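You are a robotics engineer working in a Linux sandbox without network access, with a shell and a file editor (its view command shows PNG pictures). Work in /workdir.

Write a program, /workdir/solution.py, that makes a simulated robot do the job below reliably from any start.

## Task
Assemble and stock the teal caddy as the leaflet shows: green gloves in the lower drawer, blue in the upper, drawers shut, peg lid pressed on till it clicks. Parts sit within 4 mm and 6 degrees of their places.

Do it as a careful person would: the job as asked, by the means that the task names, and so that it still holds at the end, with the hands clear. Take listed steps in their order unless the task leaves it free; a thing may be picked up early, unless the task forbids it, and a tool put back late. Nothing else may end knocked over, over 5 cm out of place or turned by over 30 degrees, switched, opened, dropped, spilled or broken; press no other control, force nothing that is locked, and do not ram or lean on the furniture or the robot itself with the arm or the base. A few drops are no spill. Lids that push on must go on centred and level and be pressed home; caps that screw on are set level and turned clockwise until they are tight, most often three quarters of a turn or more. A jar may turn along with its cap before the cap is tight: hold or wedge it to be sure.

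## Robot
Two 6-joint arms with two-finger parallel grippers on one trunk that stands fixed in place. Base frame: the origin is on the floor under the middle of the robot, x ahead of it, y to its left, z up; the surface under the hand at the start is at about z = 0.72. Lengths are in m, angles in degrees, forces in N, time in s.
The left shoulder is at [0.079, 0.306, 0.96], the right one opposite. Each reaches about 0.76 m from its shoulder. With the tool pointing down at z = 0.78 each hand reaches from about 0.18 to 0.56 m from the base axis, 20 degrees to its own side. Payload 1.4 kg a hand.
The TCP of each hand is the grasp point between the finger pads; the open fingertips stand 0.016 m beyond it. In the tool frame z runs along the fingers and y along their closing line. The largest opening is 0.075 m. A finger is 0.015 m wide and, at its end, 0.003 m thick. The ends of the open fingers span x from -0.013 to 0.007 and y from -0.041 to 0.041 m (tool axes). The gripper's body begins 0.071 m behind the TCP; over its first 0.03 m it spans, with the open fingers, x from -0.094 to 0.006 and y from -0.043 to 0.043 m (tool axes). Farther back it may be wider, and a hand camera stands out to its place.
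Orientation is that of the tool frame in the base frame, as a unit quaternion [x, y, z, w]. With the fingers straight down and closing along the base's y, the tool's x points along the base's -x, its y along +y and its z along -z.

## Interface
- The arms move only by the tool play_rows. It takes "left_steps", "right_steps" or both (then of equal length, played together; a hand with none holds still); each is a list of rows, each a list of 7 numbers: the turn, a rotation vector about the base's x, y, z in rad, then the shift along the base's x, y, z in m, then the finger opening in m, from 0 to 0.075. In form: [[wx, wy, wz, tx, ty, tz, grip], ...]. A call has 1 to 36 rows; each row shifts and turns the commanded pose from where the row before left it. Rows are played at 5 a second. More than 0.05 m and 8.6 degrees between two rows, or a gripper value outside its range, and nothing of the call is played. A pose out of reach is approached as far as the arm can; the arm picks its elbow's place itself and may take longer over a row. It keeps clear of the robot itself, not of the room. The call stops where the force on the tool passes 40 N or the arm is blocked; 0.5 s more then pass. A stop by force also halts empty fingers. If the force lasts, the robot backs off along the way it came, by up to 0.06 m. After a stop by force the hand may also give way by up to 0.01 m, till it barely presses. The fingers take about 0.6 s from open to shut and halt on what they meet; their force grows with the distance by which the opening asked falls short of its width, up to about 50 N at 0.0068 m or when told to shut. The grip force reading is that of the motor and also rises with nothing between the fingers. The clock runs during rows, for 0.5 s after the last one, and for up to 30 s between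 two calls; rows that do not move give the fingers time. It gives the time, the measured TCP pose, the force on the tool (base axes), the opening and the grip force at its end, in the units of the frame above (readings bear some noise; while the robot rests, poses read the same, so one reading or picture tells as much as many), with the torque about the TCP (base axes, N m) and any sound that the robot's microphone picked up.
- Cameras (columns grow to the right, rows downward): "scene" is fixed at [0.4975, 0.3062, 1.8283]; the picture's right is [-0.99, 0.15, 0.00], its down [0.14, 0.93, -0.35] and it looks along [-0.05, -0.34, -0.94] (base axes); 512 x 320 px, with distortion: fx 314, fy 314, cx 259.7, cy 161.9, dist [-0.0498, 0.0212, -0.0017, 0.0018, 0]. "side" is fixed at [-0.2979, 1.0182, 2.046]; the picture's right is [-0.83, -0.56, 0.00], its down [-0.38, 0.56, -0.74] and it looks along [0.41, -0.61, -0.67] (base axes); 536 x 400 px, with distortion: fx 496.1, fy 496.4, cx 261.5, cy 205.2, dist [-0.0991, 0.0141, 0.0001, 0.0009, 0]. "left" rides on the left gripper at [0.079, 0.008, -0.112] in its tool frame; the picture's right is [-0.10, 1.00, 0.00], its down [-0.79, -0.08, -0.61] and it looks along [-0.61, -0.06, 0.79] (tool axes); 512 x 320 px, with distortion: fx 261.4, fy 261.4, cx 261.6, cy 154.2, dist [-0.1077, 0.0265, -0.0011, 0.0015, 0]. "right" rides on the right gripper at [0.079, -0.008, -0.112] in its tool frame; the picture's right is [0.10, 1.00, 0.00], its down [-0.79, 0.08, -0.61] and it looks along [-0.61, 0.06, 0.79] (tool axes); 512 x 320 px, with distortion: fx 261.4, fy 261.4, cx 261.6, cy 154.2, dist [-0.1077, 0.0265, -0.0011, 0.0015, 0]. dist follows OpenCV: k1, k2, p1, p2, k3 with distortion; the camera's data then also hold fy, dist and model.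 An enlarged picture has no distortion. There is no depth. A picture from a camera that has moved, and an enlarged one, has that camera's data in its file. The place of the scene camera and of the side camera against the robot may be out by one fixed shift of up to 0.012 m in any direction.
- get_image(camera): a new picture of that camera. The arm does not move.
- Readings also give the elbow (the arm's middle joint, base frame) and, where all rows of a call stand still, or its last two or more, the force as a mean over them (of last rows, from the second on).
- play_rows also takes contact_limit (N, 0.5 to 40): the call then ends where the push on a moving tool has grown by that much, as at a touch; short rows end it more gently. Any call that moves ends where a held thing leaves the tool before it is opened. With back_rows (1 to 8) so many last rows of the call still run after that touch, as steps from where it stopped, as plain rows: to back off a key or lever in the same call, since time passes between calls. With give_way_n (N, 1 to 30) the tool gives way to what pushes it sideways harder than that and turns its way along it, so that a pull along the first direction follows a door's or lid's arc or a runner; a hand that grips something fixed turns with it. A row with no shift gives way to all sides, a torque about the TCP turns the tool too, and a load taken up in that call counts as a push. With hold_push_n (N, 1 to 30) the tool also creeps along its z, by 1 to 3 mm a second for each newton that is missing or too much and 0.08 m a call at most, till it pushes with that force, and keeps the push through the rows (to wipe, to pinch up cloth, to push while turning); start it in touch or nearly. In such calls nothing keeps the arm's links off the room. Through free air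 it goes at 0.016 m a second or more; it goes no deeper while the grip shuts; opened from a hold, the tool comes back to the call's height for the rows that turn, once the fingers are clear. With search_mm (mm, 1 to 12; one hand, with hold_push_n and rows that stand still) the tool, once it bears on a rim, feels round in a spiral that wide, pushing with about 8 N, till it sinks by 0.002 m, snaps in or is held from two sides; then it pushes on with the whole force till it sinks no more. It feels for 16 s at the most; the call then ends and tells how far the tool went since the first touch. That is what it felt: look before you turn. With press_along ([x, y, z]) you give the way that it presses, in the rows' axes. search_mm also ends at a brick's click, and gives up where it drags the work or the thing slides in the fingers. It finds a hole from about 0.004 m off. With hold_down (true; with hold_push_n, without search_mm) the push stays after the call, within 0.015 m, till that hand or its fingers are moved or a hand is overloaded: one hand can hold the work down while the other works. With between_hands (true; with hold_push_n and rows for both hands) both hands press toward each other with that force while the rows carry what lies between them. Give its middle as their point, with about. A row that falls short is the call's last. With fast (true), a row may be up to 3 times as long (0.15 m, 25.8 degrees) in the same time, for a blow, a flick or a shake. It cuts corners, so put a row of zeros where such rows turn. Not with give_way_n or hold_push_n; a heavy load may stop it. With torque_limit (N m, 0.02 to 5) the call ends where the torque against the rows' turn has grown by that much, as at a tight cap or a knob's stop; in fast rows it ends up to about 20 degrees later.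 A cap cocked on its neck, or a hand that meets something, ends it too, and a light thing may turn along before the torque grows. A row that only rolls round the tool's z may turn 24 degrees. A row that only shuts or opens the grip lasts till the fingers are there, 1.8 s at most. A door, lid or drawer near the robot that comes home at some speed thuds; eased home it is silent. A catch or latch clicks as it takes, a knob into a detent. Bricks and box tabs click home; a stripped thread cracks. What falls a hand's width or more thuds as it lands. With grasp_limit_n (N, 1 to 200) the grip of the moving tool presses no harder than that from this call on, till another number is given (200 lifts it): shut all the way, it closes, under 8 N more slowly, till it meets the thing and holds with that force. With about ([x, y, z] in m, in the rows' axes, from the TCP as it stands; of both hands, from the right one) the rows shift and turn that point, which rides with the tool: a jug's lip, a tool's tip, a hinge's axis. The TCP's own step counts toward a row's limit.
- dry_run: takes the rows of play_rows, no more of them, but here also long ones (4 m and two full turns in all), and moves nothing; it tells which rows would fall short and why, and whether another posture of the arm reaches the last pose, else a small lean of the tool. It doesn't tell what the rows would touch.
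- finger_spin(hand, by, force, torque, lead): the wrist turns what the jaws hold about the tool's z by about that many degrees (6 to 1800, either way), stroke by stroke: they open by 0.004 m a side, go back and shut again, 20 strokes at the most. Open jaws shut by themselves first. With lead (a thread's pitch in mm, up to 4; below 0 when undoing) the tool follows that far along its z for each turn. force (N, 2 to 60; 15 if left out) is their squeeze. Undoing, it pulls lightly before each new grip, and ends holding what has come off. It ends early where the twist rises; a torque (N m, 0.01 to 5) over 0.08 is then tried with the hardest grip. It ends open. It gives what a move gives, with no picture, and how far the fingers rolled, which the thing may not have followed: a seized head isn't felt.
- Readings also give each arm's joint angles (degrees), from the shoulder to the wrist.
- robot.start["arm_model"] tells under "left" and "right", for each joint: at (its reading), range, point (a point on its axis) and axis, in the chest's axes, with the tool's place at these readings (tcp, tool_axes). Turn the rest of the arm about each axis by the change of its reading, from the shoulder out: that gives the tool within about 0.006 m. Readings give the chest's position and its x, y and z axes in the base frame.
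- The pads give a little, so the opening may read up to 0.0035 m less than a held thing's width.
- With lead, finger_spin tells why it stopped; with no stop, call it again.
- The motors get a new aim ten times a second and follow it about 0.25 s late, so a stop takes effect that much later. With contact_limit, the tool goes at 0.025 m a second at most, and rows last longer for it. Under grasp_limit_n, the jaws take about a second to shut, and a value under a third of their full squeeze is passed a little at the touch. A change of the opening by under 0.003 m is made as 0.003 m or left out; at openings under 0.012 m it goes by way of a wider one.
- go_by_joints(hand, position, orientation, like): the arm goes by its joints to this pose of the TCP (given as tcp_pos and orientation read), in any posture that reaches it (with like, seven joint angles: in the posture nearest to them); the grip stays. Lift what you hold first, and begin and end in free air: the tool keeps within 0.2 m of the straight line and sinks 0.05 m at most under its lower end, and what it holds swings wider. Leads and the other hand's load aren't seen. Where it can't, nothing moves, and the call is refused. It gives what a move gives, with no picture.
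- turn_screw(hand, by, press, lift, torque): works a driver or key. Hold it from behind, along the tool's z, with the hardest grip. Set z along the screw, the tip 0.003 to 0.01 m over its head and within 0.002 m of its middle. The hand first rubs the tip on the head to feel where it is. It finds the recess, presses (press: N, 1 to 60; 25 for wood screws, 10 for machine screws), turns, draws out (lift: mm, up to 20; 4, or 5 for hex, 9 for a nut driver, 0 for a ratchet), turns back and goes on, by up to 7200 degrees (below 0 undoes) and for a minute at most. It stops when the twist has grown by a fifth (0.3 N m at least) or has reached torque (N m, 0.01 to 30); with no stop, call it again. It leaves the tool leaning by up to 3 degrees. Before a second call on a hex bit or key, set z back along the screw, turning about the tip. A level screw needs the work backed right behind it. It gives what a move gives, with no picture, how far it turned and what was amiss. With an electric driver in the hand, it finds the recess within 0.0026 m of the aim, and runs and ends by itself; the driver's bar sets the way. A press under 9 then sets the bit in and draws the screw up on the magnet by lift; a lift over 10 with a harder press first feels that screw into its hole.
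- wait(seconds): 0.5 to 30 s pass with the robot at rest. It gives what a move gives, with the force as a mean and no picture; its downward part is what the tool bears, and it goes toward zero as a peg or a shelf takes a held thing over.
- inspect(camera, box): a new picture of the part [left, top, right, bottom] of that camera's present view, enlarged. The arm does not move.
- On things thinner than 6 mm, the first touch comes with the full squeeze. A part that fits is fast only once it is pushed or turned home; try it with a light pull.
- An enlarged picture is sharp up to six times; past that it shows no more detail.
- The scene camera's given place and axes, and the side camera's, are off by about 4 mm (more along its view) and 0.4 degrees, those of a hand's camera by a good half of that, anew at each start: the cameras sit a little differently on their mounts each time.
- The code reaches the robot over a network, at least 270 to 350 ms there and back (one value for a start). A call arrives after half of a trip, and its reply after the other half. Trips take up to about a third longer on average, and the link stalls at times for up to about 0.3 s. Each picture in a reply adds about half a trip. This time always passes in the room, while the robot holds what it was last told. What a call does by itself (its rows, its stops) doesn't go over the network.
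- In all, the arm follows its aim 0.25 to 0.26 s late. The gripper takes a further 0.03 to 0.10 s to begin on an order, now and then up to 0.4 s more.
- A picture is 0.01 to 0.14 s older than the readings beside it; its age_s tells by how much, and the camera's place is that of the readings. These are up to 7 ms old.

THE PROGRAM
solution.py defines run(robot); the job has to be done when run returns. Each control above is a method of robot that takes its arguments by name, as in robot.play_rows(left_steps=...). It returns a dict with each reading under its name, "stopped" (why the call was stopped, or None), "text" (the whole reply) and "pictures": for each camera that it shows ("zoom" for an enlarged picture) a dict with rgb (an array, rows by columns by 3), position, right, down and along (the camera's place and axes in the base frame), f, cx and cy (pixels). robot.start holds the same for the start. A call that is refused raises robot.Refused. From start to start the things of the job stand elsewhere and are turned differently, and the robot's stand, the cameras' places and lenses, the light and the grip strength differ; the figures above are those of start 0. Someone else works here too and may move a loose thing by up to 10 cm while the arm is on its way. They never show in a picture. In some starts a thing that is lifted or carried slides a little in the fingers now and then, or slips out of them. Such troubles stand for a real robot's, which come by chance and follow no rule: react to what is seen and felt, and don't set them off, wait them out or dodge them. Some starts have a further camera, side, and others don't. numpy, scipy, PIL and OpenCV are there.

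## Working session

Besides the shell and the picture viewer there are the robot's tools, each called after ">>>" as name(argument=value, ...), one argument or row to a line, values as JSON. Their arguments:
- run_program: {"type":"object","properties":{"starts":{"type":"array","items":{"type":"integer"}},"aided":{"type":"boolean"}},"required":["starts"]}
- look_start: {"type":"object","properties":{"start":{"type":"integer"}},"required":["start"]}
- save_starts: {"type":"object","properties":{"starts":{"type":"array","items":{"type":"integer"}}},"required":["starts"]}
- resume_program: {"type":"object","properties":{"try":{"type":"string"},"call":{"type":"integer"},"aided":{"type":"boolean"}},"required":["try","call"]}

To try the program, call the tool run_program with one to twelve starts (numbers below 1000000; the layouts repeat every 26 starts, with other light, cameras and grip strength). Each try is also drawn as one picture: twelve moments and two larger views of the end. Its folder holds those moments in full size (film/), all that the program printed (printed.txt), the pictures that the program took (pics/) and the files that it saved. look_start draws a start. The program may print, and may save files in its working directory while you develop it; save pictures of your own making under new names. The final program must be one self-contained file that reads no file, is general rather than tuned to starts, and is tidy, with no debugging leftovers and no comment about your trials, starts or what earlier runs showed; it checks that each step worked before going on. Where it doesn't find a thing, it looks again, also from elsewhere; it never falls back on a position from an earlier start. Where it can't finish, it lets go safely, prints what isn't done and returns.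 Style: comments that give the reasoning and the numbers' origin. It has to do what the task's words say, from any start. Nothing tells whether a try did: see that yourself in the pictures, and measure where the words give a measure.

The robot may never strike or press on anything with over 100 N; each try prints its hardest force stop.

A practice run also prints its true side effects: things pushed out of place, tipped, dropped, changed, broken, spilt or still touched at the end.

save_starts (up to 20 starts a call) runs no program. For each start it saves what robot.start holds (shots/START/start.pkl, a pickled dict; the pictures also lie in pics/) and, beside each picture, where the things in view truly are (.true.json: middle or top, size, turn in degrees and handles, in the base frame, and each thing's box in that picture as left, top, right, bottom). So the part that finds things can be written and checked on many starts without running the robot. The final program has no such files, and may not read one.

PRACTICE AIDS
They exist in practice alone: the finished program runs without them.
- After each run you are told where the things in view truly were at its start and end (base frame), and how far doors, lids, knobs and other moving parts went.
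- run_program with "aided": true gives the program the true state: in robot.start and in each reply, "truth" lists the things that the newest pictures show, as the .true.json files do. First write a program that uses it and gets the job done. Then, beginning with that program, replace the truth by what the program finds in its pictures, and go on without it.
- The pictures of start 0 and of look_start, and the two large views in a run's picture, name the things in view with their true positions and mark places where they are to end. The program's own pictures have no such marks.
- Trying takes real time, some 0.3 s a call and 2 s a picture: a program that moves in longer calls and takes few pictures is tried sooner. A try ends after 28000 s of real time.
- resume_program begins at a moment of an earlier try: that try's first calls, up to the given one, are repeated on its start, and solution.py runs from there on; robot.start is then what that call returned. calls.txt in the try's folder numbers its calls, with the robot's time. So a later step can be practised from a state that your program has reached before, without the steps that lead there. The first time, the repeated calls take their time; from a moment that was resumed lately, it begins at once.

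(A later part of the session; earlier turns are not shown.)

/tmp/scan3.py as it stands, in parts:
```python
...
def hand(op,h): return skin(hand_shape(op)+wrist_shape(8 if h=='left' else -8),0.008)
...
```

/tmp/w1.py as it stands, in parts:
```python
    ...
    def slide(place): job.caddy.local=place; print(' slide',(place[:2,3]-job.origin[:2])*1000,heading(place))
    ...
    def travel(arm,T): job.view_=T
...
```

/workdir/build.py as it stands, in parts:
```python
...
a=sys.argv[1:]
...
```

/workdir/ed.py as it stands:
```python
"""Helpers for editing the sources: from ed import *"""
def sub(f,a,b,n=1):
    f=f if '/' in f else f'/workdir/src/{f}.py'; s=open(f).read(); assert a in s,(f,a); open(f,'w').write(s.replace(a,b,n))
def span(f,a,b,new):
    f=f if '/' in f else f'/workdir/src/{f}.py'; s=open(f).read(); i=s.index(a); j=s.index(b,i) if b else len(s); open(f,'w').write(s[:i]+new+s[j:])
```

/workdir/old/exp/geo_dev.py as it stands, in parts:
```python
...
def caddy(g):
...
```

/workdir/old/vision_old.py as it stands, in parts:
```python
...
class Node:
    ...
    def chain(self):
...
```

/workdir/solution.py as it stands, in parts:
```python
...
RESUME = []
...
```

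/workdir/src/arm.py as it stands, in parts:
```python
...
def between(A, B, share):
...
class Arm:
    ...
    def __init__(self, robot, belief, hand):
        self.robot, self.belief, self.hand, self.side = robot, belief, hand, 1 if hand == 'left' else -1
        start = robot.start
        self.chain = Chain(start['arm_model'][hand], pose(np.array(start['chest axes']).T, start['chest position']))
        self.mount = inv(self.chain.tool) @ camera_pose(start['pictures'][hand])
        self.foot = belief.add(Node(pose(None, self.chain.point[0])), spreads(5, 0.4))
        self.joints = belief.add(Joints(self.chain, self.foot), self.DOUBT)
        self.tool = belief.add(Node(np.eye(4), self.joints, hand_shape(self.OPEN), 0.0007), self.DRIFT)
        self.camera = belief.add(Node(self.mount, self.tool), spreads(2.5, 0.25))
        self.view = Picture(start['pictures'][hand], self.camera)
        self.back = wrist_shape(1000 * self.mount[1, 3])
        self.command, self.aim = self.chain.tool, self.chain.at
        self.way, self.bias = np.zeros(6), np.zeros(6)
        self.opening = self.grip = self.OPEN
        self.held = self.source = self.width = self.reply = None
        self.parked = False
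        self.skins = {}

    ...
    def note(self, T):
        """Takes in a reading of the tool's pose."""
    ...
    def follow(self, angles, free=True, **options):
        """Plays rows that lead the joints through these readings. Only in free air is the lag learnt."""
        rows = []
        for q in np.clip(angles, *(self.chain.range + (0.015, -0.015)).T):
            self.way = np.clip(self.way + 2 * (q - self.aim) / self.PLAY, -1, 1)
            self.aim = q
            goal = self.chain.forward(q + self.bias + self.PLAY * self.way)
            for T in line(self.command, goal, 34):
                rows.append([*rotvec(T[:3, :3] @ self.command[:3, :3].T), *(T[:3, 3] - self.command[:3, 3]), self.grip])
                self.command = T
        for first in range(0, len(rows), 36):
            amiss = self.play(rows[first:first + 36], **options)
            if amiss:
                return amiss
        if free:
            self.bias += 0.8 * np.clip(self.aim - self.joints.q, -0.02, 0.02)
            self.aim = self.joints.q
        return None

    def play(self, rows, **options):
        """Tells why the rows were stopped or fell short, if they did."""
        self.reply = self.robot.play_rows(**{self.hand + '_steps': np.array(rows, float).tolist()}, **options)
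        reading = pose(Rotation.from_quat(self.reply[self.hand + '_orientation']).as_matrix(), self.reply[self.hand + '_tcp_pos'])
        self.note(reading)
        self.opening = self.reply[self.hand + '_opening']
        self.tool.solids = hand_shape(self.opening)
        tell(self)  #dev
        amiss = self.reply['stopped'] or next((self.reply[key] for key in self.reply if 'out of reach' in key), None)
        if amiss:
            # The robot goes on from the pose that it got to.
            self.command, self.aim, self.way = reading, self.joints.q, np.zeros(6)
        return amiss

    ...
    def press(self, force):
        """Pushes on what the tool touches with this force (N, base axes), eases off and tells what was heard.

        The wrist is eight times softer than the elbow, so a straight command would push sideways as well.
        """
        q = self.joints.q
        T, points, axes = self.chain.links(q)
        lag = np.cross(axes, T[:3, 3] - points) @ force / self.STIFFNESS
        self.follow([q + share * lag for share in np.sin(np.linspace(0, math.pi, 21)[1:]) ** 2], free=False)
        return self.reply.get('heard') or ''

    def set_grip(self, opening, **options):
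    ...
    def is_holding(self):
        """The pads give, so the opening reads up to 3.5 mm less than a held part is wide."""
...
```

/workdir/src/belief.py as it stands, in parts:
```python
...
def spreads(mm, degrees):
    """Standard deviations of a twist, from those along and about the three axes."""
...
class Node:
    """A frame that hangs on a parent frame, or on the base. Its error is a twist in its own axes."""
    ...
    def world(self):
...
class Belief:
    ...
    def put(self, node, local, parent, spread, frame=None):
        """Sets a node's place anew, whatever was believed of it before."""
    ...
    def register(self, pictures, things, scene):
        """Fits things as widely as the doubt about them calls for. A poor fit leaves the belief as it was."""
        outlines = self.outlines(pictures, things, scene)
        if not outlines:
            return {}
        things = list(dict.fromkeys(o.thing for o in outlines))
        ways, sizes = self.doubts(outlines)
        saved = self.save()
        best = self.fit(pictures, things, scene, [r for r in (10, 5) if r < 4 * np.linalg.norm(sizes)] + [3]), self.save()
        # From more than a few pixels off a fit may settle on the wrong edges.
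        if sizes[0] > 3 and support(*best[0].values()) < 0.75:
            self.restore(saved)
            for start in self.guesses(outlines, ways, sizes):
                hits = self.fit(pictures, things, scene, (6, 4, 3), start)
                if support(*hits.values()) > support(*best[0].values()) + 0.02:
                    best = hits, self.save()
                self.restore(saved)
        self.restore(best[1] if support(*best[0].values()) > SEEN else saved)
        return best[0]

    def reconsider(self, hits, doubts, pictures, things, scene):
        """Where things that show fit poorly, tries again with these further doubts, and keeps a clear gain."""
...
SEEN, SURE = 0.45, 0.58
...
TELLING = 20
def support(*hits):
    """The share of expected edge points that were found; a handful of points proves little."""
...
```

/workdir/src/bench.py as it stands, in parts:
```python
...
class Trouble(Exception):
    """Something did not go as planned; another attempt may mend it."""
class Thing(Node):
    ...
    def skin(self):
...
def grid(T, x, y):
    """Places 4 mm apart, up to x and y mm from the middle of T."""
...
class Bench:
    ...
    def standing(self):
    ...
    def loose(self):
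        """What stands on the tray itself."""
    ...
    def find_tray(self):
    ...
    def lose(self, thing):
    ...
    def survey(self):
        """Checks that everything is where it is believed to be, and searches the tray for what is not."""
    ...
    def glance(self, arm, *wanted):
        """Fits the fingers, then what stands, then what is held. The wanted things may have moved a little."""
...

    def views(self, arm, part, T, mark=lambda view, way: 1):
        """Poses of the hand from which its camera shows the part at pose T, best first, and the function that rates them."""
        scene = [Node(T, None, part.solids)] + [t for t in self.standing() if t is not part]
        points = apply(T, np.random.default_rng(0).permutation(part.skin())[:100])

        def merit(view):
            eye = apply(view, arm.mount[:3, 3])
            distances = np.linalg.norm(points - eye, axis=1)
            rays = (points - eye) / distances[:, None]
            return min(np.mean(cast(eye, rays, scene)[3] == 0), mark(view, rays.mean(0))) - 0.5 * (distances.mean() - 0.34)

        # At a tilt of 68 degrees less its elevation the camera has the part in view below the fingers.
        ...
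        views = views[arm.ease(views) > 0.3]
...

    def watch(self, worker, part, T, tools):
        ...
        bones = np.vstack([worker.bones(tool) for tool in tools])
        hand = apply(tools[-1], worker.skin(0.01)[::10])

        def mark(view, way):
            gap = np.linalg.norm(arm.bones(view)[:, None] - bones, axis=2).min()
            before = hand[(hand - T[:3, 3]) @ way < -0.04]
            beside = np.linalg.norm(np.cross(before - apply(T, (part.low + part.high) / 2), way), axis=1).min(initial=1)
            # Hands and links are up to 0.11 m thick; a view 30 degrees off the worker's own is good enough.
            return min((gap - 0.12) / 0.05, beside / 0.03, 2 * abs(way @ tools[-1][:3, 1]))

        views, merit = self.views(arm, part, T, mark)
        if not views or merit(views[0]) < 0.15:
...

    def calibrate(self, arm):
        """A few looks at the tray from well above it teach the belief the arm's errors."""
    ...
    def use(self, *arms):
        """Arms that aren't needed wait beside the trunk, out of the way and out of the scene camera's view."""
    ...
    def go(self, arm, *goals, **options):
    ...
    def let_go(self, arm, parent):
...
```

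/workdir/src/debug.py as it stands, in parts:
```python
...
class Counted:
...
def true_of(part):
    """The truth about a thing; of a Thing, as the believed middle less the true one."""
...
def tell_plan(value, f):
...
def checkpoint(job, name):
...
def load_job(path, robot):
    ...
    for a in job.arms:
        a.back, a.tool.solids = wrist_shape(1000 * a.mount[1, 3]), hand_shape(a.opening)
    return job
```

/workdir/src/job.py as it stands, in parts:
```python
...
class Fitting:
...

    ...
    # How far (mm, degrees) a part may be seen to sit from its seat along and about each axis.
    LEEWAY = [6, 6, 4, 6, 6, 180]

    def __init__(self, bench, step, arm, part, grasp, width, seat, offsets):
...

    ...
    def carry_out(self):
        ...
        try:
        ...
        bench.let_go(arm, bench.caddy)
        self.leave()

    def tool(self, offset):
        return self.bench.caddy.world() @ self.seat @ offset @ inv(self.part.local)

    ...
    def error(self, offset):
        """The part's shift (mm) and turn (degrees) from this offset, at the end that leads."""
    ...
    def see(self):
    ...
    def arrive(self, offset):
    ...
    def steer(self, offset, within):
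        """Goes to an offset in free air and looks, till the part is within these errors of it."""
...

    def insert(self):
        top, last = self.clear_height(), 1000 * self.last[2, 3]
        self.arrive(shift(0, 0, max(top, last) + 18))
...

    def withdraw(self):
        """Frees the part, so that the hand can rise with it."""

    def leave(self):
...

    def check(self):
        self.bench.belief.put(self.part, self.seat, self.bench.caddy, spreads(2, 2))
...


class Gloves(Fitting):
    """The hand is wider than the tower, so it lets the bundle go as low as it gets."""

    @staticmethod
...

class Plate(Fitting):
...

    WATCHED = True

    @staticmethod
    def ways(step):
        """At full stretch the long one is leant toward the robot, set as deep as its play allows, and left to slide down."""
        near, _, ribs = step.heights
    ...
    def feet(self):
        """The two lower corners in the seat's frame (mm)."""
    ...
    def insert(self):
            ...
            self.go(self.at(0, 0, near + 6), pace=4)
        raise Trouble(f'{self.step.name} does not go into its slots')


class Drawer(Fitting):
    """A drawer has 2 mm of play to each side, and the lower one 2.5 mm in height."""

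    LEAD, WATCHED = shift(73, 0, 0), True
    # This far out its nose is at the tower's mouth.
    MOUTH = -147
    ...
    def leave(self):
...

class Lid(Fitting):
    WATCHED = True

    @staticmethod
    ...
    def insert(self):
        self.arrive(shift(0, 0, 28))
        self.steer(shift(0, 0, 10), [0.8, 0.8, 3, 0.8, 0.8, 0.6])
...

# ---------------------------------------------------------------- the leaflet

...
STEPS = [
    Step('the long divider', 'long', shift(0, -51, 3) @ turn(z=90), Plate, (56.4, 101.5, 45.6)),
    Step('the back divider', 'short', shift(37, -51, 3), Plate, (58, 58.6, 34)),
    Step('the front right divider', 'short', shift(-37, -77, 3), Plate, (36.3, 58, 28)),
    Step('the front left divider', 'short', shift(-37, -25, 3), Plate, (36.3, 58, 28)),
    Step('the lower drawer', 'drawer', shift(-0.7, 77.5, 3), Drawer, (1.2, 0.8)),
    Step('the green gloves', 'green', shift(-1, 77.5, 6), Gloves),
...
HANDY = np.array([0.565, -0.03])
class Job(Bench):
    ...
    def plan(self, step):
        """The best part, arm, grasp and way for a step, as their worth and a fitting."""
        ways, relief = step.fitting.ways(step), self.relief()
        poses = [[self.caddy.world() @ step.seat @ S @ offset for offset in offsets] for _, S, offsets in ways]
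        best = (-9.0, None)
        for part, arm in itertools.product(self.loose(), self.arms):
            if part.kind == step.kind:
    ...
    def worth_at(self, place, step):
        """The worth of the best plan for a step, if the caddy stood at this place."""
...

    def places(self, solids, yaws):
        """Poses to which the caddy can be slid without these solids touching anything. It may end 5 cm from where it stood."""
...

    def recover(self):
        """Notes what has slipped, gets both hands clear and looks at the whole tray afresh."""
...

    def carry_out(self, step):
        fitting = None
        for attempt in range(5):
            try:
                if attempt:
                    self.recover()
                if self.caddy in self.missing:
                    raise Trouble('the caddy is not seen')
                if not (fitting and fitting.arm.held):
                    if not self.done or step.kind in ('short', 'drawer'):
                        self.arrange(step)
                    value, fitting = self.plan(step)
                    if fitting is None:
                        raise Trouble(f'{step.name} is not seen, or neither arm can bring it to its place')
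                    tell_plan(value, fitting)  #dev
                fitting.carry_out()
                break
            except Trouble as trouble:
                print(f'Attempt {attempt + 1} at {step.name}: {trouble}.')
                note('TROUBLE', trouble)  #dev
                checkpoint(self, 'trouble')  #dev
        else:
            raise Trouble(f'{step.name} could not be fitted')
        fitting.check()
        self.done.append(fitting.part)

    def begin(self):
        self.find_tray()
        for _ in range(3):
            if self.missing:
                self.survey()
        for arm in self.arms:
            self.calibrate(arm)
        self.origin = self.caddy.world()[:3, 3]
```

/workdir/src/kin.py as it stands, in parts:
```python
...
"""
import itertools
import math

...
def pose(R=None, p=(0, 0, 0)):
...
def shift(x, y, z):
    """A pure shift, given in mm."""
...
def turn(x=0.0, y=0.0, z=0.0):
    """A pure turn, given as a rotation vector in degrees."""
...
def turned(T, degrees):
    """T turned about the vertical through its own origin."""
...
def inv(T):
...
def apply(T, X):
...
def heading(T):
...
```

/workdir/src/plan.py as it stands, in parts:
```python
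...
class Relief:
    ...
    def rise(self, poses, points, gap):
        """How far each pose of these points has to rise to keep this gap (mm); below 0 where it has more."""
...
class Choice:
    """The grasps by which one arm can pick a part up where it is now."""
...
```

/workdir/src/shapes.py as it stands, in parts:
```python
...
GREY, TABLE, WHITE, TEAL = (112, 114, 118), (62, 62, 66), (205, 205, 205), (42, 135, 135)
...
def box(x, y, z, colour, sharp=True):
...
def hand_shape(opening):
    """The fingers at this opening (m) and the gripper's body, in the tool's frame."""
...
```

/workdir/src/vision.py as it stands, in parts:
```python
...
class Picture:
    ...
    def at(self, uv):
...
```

```bash
cd /workdir; python3 - <<'E'
from ed import *
sub('bench','def views(self, arm, part, T, mark=lambda view, way: 1):','def views(self, arm, part, T, hiding=(), mark=lambda view, way: 1):')
sub('bench','scene = [Node(T, None, part.solids)] + [t for t in self.standing() if t is not part]','scene = [Node(T, None, part.solids), *hiding] + [t for t in self.standing() if t is not part]')
sub('bench','''        hand = apply(tools[-1], worker.skin(0.01)[::10])
''','')
sub('bench','''            before = hand[(hand - T[:3, 3]) @ way < -0.04]
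            beside = np.linalg.norm(np.cross(before - apply(T, (part.low + part.high) / 2), way), axis=1).min(initial=1)
''','')
sub('bench','beside / 0.03, ','')
sub('bench','self.views(arm, part, T, mark)','self.views(arm, part, T, [Node(tools[-1], None, hand_shape(0.01) + worker.back)], mark)')

sub('arm','''        self.reply = self.robot.play_rows(**{self.hand + '_steps': np.array(rows, float).tolist()}, **options)
''','''        try:
            self.reply = self.robot.play_rows(**{self.hand + '_steps': np.array(rows, float).tolist()}, **options)
            amiss = self.reply['stopped'] or next((self.reply[key] for key in self.reply if 'out of reach' in key), None)
        except self.robot.Refused as refusal:
            self.reply, amiss = self.robot.wait(seconds=0.5), str(refusal)
        self.heard += self.reply.get('heard') or ''
''')
sub('arm','''        amiss = self.reply['stopped'] or next((self.reply[key] for key in self.reply if 'out of reach' in key), None)
        if amiss:
            # The''','''        if amiss:
            # The''')
sub('arm','self.parked = False\n        self.skins','self.parked, self.heard = False, \'\'\n        self.skins')
sub('arm','(N, base axes), eases off and tells what was heard.','(N, base axes), and eases off again.')
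sub('arm',"        return self.reply.get('heard') or ''\n",'')
sub('debug','''        a.back, a.tool.solids =''','''        a.heard = getattr(a, 'heard', '')
        a.back, a.tool.solids =''')

span('job','    def check(self):','class Gloves','''    def is_seen(self):
        """Looks for the part at its seat; where it is hidden or doesn't fit, also from two better places."""
        bench, arm, part, views = self.bench, self.arm, self.part, None
        for k in 0, 6, None:
            bench.belief.put(part, self.seat, bench.caddy, spreads(1, 1))
            hits = bench.glance(arm, part, bench.caddy).get(part, [])
            note('check', self.step.name, self.error(np.eye(4)), f'{support(hits):.2f}/{len(hits)}', true_of(part))  #dev
            if len(hits) >= TELLING and support(hits) > SEEN:
                return True
            if k is not None:
                bench.use(arm)
                views = views or bench.views(arm, part, bench.caddy.world() @ self.seat)[0]
                bench.travel(arm, views[k % len(views)])
        return False

    def check(self):
        """A part that isn't seen is searched for on the tray next; one that sits badly is taken up again."""
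        if not self.is_seen():
            self.bench.lose(self.part)
            raise Trouble(f'{self.step.name} is not seen in its place')
        if (np.abs(self.error(np.eye(4))) > self.LEEWAY).any():
            raise Trouble(f'{self.step.name} does not sit right')


''')
sub('job','''        self.leave()

    def tool''','''        self.leave()
        self.check()

    def tool''')
sub('job','''    LEEWAY = [6, 6, 4, 6, 6, 180]
''','''    LEEWAY = [7, 7, 5, 8, 8, 180]
''')
sub('job','''    """The hand is wider than the tower, so it lets the bundle go as low as it gets."""
''','''    """The hand is wider than the tower, so it lets the bundle go as low as it gets. Anywhere on the drawer's floor will do."""

    LEEWAY = [20, 20, 10, 15, 15, 180]
''')
sub('job','''    WATCHED = True

    @staticmethod
    def ways(step):
        """At full stretch''','''    WATCHED, LEEWAY = True, [3.5, 3, 3, 6, 4, 4]

    @staticmethod
    def ways(step):
        """At full stretch''')
sub('job','''        raise Trouble(f'{self.step.name} does not go into its slots')
''','''        raise Trouble(f'{self.step.name} does not go into its slots')

    def withdraw(self):
        near = self.step.heights[0]
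        if self.arm.is_holding() and self.feet()[:, 2].min() < near + 10:
            self.go(self.at(0, 0, near + 6), self.at(-9, 0, near + 20), pace=4)
''')
span('job','    LEAD, WATCHED = shift(73','    # This far out','''    LEAD, WATCHED, LEEWAY = shift(73, 0, 0), True, [3, 3.5, 3, 4, 4, 4]
''')
span('job','    def insert(self):\n        lift, play','    def withdraw(self):\n        if self.arm.is_holding() and self.MOUTH','''    def is_in(self):
        x, y, z = self.error(np.eye(4))[:3]
        return x > self.MOUTH + 1.5 and abs(y) < 6 and abs(z) < 8

    def enter(self):
        """The soft wrist dips the nose at any touch: too high it slips in under the rails, too low it stays caught."""
        lift, play = self.step.heights
        self.arrive(self.at(self.MOUTH - 11, lift + 22, 5))
        for height in lift + np.array([0, 1.3, -0.8, 2.5]):
            self.go(self.at(self.MOUTH - 9, height + 1, 3), pace=4, free=True)
            self.see()
            self.steer(self.at(self.MOUTH - 4, height, 2), [3, 1.5, play, 1, 1.2, 1])
            self.go(self.at(self.MOUTH + 7, height, 2), pace=2)
            self.see()
            if self.is_in():
                return self.go(self.at(self.MOUTH + 16, 0.8, 0.5), self.at(-105, 0.8), pace=4)
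        raise Trouble(f'{self.step.name} does not go into the tower')

    def insert(self):
        if not self.is_in():
            self.enter()
        for x in -55, -10, 1, 2.5:
            self.see()
            if self.error(np.eye(4))[0] < min(x, -1.2):
                self.go(self.at(x, 0.6), pace=5)

''')
sub('job',"Drawer, (1.2, 0.8)","Drawer, (2.2, 1.2)")
sub('job','''class Lid(Fitting):
    WATCHED = True
''','''class Lid(Fitting):
    WATCHED, LEEWAY = True, [3, 3, 2.5, 3, 3, 3]
''')
span('job','        self.arrive(shift(0, 0, 28))','# ---------------------------------------------------------------- the leaflet','''        self.arm.heard = ''
        self.arrive(shift(0, 0, 28))
        self.steer(shift(0, 0, 10), [0.8, 0.8, 3, 0.8, 0.8, 0.6])
        self.go(shift(0, 0, -3), pace=2)
        self.see()
        for force in 17, 22, 27:
            self.arm.press(np.array([0, 0, -force]))
            if 'snap' in self.arm.heard:
                return
        raise Trouble('the lid does not click')


''')
span('job','        for part, arm in itertools.product(self.loose(), self.arms):','        return best\n\n    def worth_at','''        parts = [t for t in self.things if t.kind == step.kind and t not in self.done]
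        # A part that sits badly in the caddy has to come first.
        for part, arm in itertools.product([t for t in parts if t.parent] or parts, self.arms):
            value, way, grasp, width = Choice(arm, part, relief).best(poses, [way[0] for way in ways], relief)
            if value > best[0]:
                best = (value, step.fitting(self, step, arm, part, grasp, width, step.seat @ ways[way][1], ways[way][2]))
''')
sub('job','''        ways, relief = step.fitting.ways(step), self.relief()
        poses =''','''        ways, relief = step.fitting.ways(step), self.relief()
        poses =''')
span('job','    def places(self','    def recover(self','''    def places(self, solids, yaws, spots):
        """Of these spots and turns, those to which the caddy can be slid without these solids touching anything."""
        points = skin(solids, 0.004)
        points = points[points[:, 2] < 0.001] + (0, 0, 0.006)
        relief, here = self.relief(self.caddy), self.caddy.world()
        spots = [T for T in spots if relief.rise([between(here, T, 0.5)], points, 2)[0] < 0]
        found = []
        for yaw in yaws:
            poses = [T @ turn(z=yaw) for T in spots]
            free = np.flatnonzero(relief.rise(poses, points, 4) < 0)
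            spots, found = [spots[i] for i in free], found + [poses[i] for i in free]
        return found

    def arrange(self, step):
        """Slides the caddy as near to its handy place as it may go, with a free lane before the tower.

        Only the long divider may call for another place. It stands across the arm, so that the hand can't
        lean out to it unless the caddy is turned.
        """
        floor, lane = box((-75, 75), (-130, 130), (0, 3), TEAL), box((-236, -75), (27, 128), (0, 3), WHITE)
        here = self.caddy.world()
        # The caddy may end 50 mm from where it stood.
        spots = [pose(None, X) for X in grid(pose(None, self.origin), 44, 44) if np.linalg.norm(X - self.origin) < 0.0435]
        place = min(self.places([floor, lane], [0], spots), default=here, key=lambda T: np.linalg.norm((T[:2, 3] - HANDY) * (2, 1)))
        near = (np.abs(here[:2, 3] - place[:2, 3]) < (0.012, 0.035)).all() and abs(heading(here)) < 3
        if near and (step.kind != 'drawer' or self.relief(self.caddy).rise([here @ shift(0, 0, 6)], skin([lane], 0.004), 0)[0] < 0):
            place = here
        if step.kind == 'long' and self.worth_at(place, step) < 0.55:
            others = self.places([floor], range(0, -25, -2), spots)
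            # The wrist is about 0.17 m to the right of the slot's middle; what counts is its distance from the shoulder.
            others.sort(key=lambda T: np.linalg.norm(apply(T, (0, -0.22, 0))[:2] - self.arms[1].chain.point[0, :2]))
            place = max([place, here] + others[:10], key=lambda T: self.worth_at(T, step) + 0.15 * (T is here))
        if place is not here:
            self.slide(place)

''')
span('job','    def carry_out(self, step):\n        fitting = None',None,'''    def carry_out(self, step):
        fitting = None
        for attempt in range(5):
            try:
                if attempt:
                    self.recover()
                if self.caddy in self.missing:
                    raise Trouble('the caddy is not seen')
                if not (fitting and fitting.arm.held):
                    if step.kind in ('long', 'short', 'drawer') and all(t.parent is None or t in self.done for t in self.things):
                        self.arrange(step)
                    value, fitting = self.plan(step)
                    if fitting is None:
                        raise Trouble(f'{step.name} is not seen, or neither arm can bring it to its place')
                    tell_plan(value, fitting)  #dev
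                fitting.carry_out()
                return self.done.append(fitting.part)
            except Trouble as trouble:
                print(f'Attempt {attempt + 1} at {step.name}: {trouble}.')
                note('TROUBLE', trouble)  #dev
                checkpoint(self, 'trouble')  #dev
        raise Trouble(f'{step.name} could not be fitted')

    def begin(self):
        self.find_tray()
        for _ in range(3):
            if self.missing:
                self.survey()
        for arm in self.arms:
            self.calibrate(arm)
        self.origin = self.caddy.world()[:3, 3]

    def finish(self):
        """Sets down what is still held where it was taken from, and takes both hands away."""
        for arm in self.arms:
            if arm.held:
                goal = arm.source @ inv(arm.held.local)
                with contextlib.suppress(Trouble):
                    self.use(arm)
                    self.travel(arm, shift(0, 0, 25) @ goal)
                    self.go(arm, goal, pace=3)
                self.let_go(arm, None)
        for _ in range(2):
            with contextlib.suppress(Trouble):
                self.use()
''')
sub('kin','import itertools\n','import contextlib\nimport itertools\n')
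E
cat > t/a.py <<'E'
def run(robot):
    robot = Counted(robot)
    if RESUME:
        job = load_job(min(RESUME, key=lambda r: abs(r[0] - robot.start['clock']))[1], robot)
    else:
        job = Job(robot)
        job.begin()
    try:
        for step in STEPS[len(job.done):globals().get('UNTIL', 99)]:
            checkpoint(job, step.name)
            job.carry_out(step)
    except Trouble as t:
        note('TROUBLE', t, out=True)
    checkpoint(job, 'end')
    job.finish()
E
cat build.py; python3 build.py t/a.py;  python3 /tmp/w1.py 2 0 12| sed -E 's/^watch ([-0-9.]+) ([-0-9.]+).*/merit \2/' | tr '\n' ' ' | sed 's/merit/\n/g'
```

```text
"""build.py [final] | [main file] [checkpoint]"""
import sys,re
mods=['kin','shapes','vision','belief','arm','plan','bench','job']
src=''.join(open(f'/workdir/src/{m}.py').read() for m in mods)
a=sys.argv[1:]
if a[:1]==['final']:
    src=''.join(l for l in src.splitlines(True) if not l.rstrip().endswith('#dev'))
else:
    src+=open('/workdir/src/debug.py').read()
    ck=[x for x in a if x.endswith('.pkl')]
    def clock(p):
        n=int(p[-7:-4]); return [float(l.split()[1]) for l in open('/workdir/'+p[:-9]+'calls.txt') if l.split()[:1]==[str(n)]][0]
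    src+=f"\nRESUME = {[(clock(p),'/workdir/'+p) for p in ck]!r}\n"
    for x in a:
        if x.endswith('.py'): src+='\n\n'+open(x).read()
        elif '=' in x: src+=x+'\n'
compile(src,'solution.py','exec')
open('/workdir/solution.py','w').write(src)
 slide [-16. -20.] -18.0 
 0.94 2 the long divider 0.35 view [ 475.49 -147.91  915.61] 0.3  slide [-28. -20.] 0.0 
 0.57 2 the back divider 1.22 view [465.11 -72.3  974.54] 0.2 
 0.74 2 the front right divider 1.37 view [ 505.95 -115.39  890.76] 0.3 
 0.64 2 the front left divider 1.23 view [349.44 -75.95 939.56] 0.3 
 0.92 2 the lower drawer 0.96 view [336.22 126.69 904.96] 0.6 
 1.00 2 the upper drawer 1.17 view [ 418.6  -278.63  905.28] 0.9 
 0.95 2 the peg lid 0.42 view [573.86  52.59 954.13] 0.5  slide [-16. -24.] -18.0 
 0.92 0 the long divider 1.27 view [429.21 -85.   933.81] 0.4  slide [-28. -16.] 0.0 
 0.67 0 the back divider 1.34 view [519.96  33.43 966.42] 0.3 
 0.77 0 the front right divider 1.39 view [509.54  33.21 960.42] 0.5 
 0.62 0 the front left divider 1.23 view [357.85  44.65 995.69] 0.6 
 1.00 0 the lower drawer 1.15 view [ 396.64 -184.46  854.71] 0.9 
 1.00 0 the upper drawer 1.16 view [ 396.64 -184.46  904.41] 0.7 
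 0.95 0 the peg lid 1.31 view [472.62 124.38 954.34] 0.6 
 0.91 12 the long divider 0.72 view [417.68 -44.01 950.02] 0.4 
 0.67 12 the back divider 1.34 view [497.68  98.99 966.26] 0.4 
 0.79 12 the front right divider 1.39 view [521.25  54.68 925.  ] 0.4 
 0.63 12 the front left divider 1.23 view [ 360.89   89.04 1027.6 ] 0.5 
 1.00 12 the lower drawer 0.3 view [ 374.79 -118.14  855.47] 0.6 
 1.00 12 the upper drawer 0.31 view [ 374.79 -118.14  905.17] 0.6 
 0.96 12 the peg lid 1.3 view [531.44 232.   954.23] 0.6 
```

>>> run_program(
  starts=[104,110,106,116],
  aided=true,
)

```text
start 104: the program ran to its end; ended at 938 s after 436 calls; force stops 0; side effects: none; picture: runs/029_start104/film.png
truly, at the start (base frame, m): long divider middle [0.62, -0.26, 0.753], turned 0.0 degrees; short divider middle [0.455, -0.12, 0.747], turned -90.0 degrees; short divider middle [0.455, -0.162, 0.747], turned -90.0 degrees; short divider middle [0.455, -0.204, 0.747], turned -90.0 degrees; white drawer middle [0.615, 0.27, 0.746], turned -90.0 degrees; white drawer middle [0.615, 0.143, 0.746], turned -90.0 degrees; green glove bundle middle [0.43, 0.275, 0.734], turned -90.0 degrees; blue glove bundle middle [0.43, 0.18, 0.734], turned -90.0 degrees; plaster tape roll middle [0.405, 0.1, 0.736], turned -90.0 degrees; pink lotion bottle middle [0.48, -0.385, 0.78], turned -90.0 degrees; red dressing carton middle [0.48, -0.305, 0.764], turned -90.0 degrees; brown antiseptic bottle middle [0.395, -0.255, 0.763], turned -90.0 degrees; yellow cotton bud tub middle [0.395, -0.32, 0.764], turned -90.0 degrees; purple gauze roll middle [0.395, -0.39, 0.761], turned -90.0 degrees; peg lid middle [0.625, -0.36, 0.746], turned -90.0 degrees; grey parts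 tray middle [0.53, -0.055, 0.729], turned -90.0 degrees
truly, at the end (base frame, m): long divider middle [0.591, -0.138, 0.757], turned 90.0 degrees; short divider middle [0.628, -0.139, 0.751], turned -90.0 degrees; short divider middle [0.554, -0.113, 0.751], turned -90.0 degrees; short divider middle [0.554, -0.165, 0.751], turned -90.0 degrees; white drawer middle [0.579, -0.01, 0.8], turned -90.0 degrees; white drawer middle [0.579, -0.011, 0.75], turned -90.0 degrees; green glove bundle middle [0.587, -0.009, 0.742], turned -88.0 degrees; blue glove bundle middle [0.592, -0.01, 0.792], turned -90.0 degrees; plaster tape roll middle [0.589, -0.01, 0.846], turned -90.0 degrees; pink lotion bottle middle [0.623, -0.098, 0.784], turned -90.0 degrees; red dressing carton middle [0.629, -0.179, 0.768], turned -90.0 degrees; brown antiseptic bottle middle [0.555, -0.08, 0.767], turned -90.0 degrees; yellow cotton bud tub middle [0.554, -0.138, 0.768], turned -90.0 degrees; purple gauze roll middle [0.549, -0.189, 0.765], turned -90.0 degrees; peg lid middle [0.59, -0.011, 0.847], turned -90.0 degrees

start 110: the program ran to its end; ended at 598 s after 312 calls; force stops 0; side effects: none; picture: runs/029_start110/film.png
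truly, at the start (base frame, m): long divider middle [0.67, -0.31, 0.753], turned 0.0 degrees; short divider middle [0.505, -0.17, 0.747], turned -90.0 degrees; short divider middle [0.505, -0.212, 0.747], turned -90.0 degrees; short divider middle [0.505, -0.254, 0.747], turned -90.0 degrees; white drawer middle [0.665, 0.22, 0.746], turned -90.0 degrees; white drawer middle [0.665, 0.093, 0.746], turned -90.0 degrees; green glove bundle middle [0.48, 0.225, 0.734], turned -90.0 degrees; blue glove bundle middle [0.48, 0.13, 0.734], turned -90.0 degrees; plaster tape roll middle [0.455, 0.05, 0.736], turned -90.0 degrees; pink lotion bottle middle [0.53, -0.435, 0.78], turned -90.0 degrees; red dressing carton middle [0.53, -0.355, 0.764], turned -90.0 degrees; brown antiseptic bottle middle [0.445, -0.305, 0.763], turned -90.0 degrees; yellow cotton bud tub middle [0.445, -0.37, 0.764], turned -90.0 degrees; purple gauze roll middle [0.445, -0.44, 0.761], turned -90.0 degrees; peg lid middle [0.675, -0.41, 0.746], turned -90.0 degrees; grey parts tray middle [0.58, -0.105, 0.729], turned -90.0 degrees
truly, at the end (base frame, m): long divider middle [0.644, -0.188, 0.757], turned 89.0 degrees; short divider middle [0.682, -0.189, 0.751], turned -90.0 degrees; short divider middle [0.607, -0.214, 0.751], turned -91.0 degrees; short divider middle [0.608, -0.162, 0.751], turned -91.0 degrees; white drawer middle [0.665, 0.22, 0.746], turned -90.0 degrees; white drawer middle [0.634, -0.06, 0.75], turned -91.0 degrees; green glove bundle middle [0.48, 0.225, 0.734], turned -90.0 degrees; blue glove bundle middle [0.48, 0.13, 0.734], turned -90.0 degrees; plaster tape roll middle [0.455, 0.05, 0.736], turned -90.0 degrees; pink lotion bottle middle [0.53, -0.435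, 0.78], turned -90.0 degrees; red dressing carton middle [0.53, -0.355, 0.764], turned -90.0 degrees; brown antiseptic bottle middle [0.445, -0.305, 0.763], turned -90.0 degrees; yellow cotton bud tub middle [0.445, -0.37, 0.764], turned -90.0 degrees; purple gauze roll middle [0.445, -0.44, 0.761], turned -90.0 degrees; peg lid middle [0.675, -0.41, 0.746], turned -90.0 degrees
Attempt 1 at the lower drawer: the lower drawer does not go into the tower.
Attempt 1 at the green gloves: the green gloves is not seen, or neither arm can bring it to its place.
Attempt 2 at the green gloves: the green gloves is not seen, or neither arm can bring it to its place.
Attempt 3 at the green gloves: the green gloves is not seen, or neither arm can bring it to its place.
Attempt 4 at the green gloves: the green gloves is not seen, or neither arm can bring it to its place.
Attempt 5 at the green gloves: the green gloves is not seen, or neither arm can bring it to its place.
[312] TROUBLE the green gloves could not be fitted

start 106: the program ran to its end; ended at 1065 s after 525 calls; force stops 0; side effects: none; picture: runs/029_start106/film.png
truly, at the start (base frame, m): long divider middle [0.67, -0.36, 0.753], turned 0.0 degrees; short divider middle [0.505, -0.22, 0.747], turned -90.0 degrees; short divider middle [0.505, -0.262, 0.747], turned -90.0 degrees; short divider middle [0.505, -0.304, 0.747], turned -90.0 degrees; white drawer middle [0.665, 0.17, 0.746], turned -90.0 degrees; white drawer middle [0.665, 0.043, 0.746], turned -90.0 degrees; green glove bundle middle [0.48, 0.175, 0.734], turned -90.0 degrees; blue glove bundle middle [0.48, 0.08, 0.734], turned -90.0 degrees; plaster tape roll middle [0.455, 0.0, 0.736], turned -90.0 degrees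; pink lotion bottle middle [0.53, -0.485, 0.78], turned -90.0 degrees; red dressing carton middle [0.53, -0.405, 0.764], turned -90.0 degrees; brown antiseptic bottle middle [0.445, -0.355, 0.763], turned -90.0 degrees; yellow cotton bud tub middle [0.445, -0.42, 0.764], turned -90.0 degrees; purple gauze roll middle [0.445, -0.49, 0.761], turned -90.0 degrees; peg lid middle [0.675, -0.46, 0.746], turned -90.0 degrees; grey parts tray middle [0.58, -0.155, 0.729], turned -90.0 degrees
truly, at the end (base frame, m): long divider middle [0.639, -0.236, 0.757], turned 89.0 degrees; short divider middle [0.603, -0.263, 0.751], turned -90.0 degrees; short divider middle [0.677, -0.237, 0.751], turned -90.0 degrees; short divider middle [0.603, -0.21, 0.751], turned -90.0 degrees; white drawer middle [0.629, -0.109, 0.8], turned -90.0 degrees; white drawer middle [0.629, -0.108, 0.75], turned -90.0 degrees; green glove bundle middle [0.639, -0.104, 0.742], turned -90.0 degrees; blue glove bundle middle [0.639, -0.11, 0.792], turned -90.0 degrees; plaster tape roll middle [0.64, -0.108, 0.846], turned -91.0 degrees; pink lotion bottle middle [0.681, -0.198, 0.784], turned -90.0 degrees; red dressing carton middle [0.676, -0.276, 0.768], turned -90.0 degrees; brown antiseptic bottle middle [0.606, -0.182, 0.767], turned -91.0 degrees; yellow cotton bud tub middle [0.603, -0.235, 0.768], turned -91.0 degrees; purple gauze roll middle [0.604, -0.287, 0.765], turned -90.0 degrees; peg lid middle [0.64, -0.109, 0.847], turned -90.0 degrees
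Attempt 1 at the yellow tub: the yellow tub rests on something above its place.
Attempt 2 at the yellow tub: the yellow tub rests on something above its place.
Attempt 3 at the yellow tub: the yellow tub rests on something above its place.
Attempt 4 at the yellow tub: the yellow tub rests on something above its place.
Attempt 1 at the pink bottle: the pink is not where it was.

start 116: the program ran to its end; ended at 865 s after 413 calls; force stops 0; side effects: none; picture: runs/029_start116/film.png
truly, at the start (base frame, m): long divider middle [0.57, -0.21, 0.753], turned 0.0 degrees; short divider middle [0.405, -0.07, 0.747], turned -90.0 degrees; short divider middle [0.405, -0.112, 0.747], turned -90.0 degrees; short divider middle [0.405, -0.154, 0.747], turned -90.0 degrees; white drawer middle [0.565, 0.32, 0.746], turned -90.0 degrees; white drawer middle [0.565, 0.193, 0.746], turned -90.0 degrees; green glove bundle middle [0.38, 0.325, 0.734], turned -90.0 degrees; blue glove bundle middle [0.38, 0.23, 0.734], turned -90.0 degrees; plaster tape roll middle [0.355, 0.15, 0.736], turned -90.0 degrees; pink lotion bottle middle [0.43, -0.335, 0.78], turned -90.0 degrees; red dressing carton middle [0.43, -0.255, 0.764], turned -90.0 degrees; brown antiseptic bottle middle [0.345, -0.205, 0.763], turned -90.0 degrees; yellow cotton bud tub middle [0.345, -0.27, 0.764], turned -90.0 degrees; purple gauze roll middle [0.345, -0.34, 0.761], turned -90.0 degrees; peg lid middle [0.575, -0.31, 0.746], turned -90.0 degrees; grey parts tray middle [0.48, -0.005, 0.729], turned -90.0 degrees
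truly, at the end (base frame, m): long divider middle [0.577, -0.086, 0.757], turned 90.0 degrees; short divider middle [0.54, -0.112, 0.751], turned -90.0 degrees; short divider middle [0.614, -0.086, 0.751], turned -90.0 degrees; short divider middle [0.541, -0.059, 0.751], turned -90.0 degrees; white drawer middle [0.567, 0.043, 0.8], turned -90.0 degrees; white drawer middle [0.567, 0.042, 0.75], turned -90.0 degrees; green glove bundle middle [0.576, 0.043, 0.742], turned -95.0 degrees; blue glove bundle middle [0.576, 0.044, 0.792], turned -90.0 degrees; plaster tape roll middle [0.577, 0.043, 0.846], turned -90.0 degrees; pink lotion bottle middle [0.618, -0.044, 0.784], turned -89.0 degrees; red dressing carton middle [0.612, -0.124, 0.768], turned -90.0 degrees; brown antiseptic bottle middle [0.545, -0.025, 0.767], turned -89.0 degrees; yellow cotton bud tub middle [0.542, -0.087, 0.768], turned -91.0 degrees; purple gauze roll middle [0.539, -0.143, 0.765], turned -90.0 degrees; peg lid middle [0.578, 0.043, 0.847], turned -91.0 degrees
```

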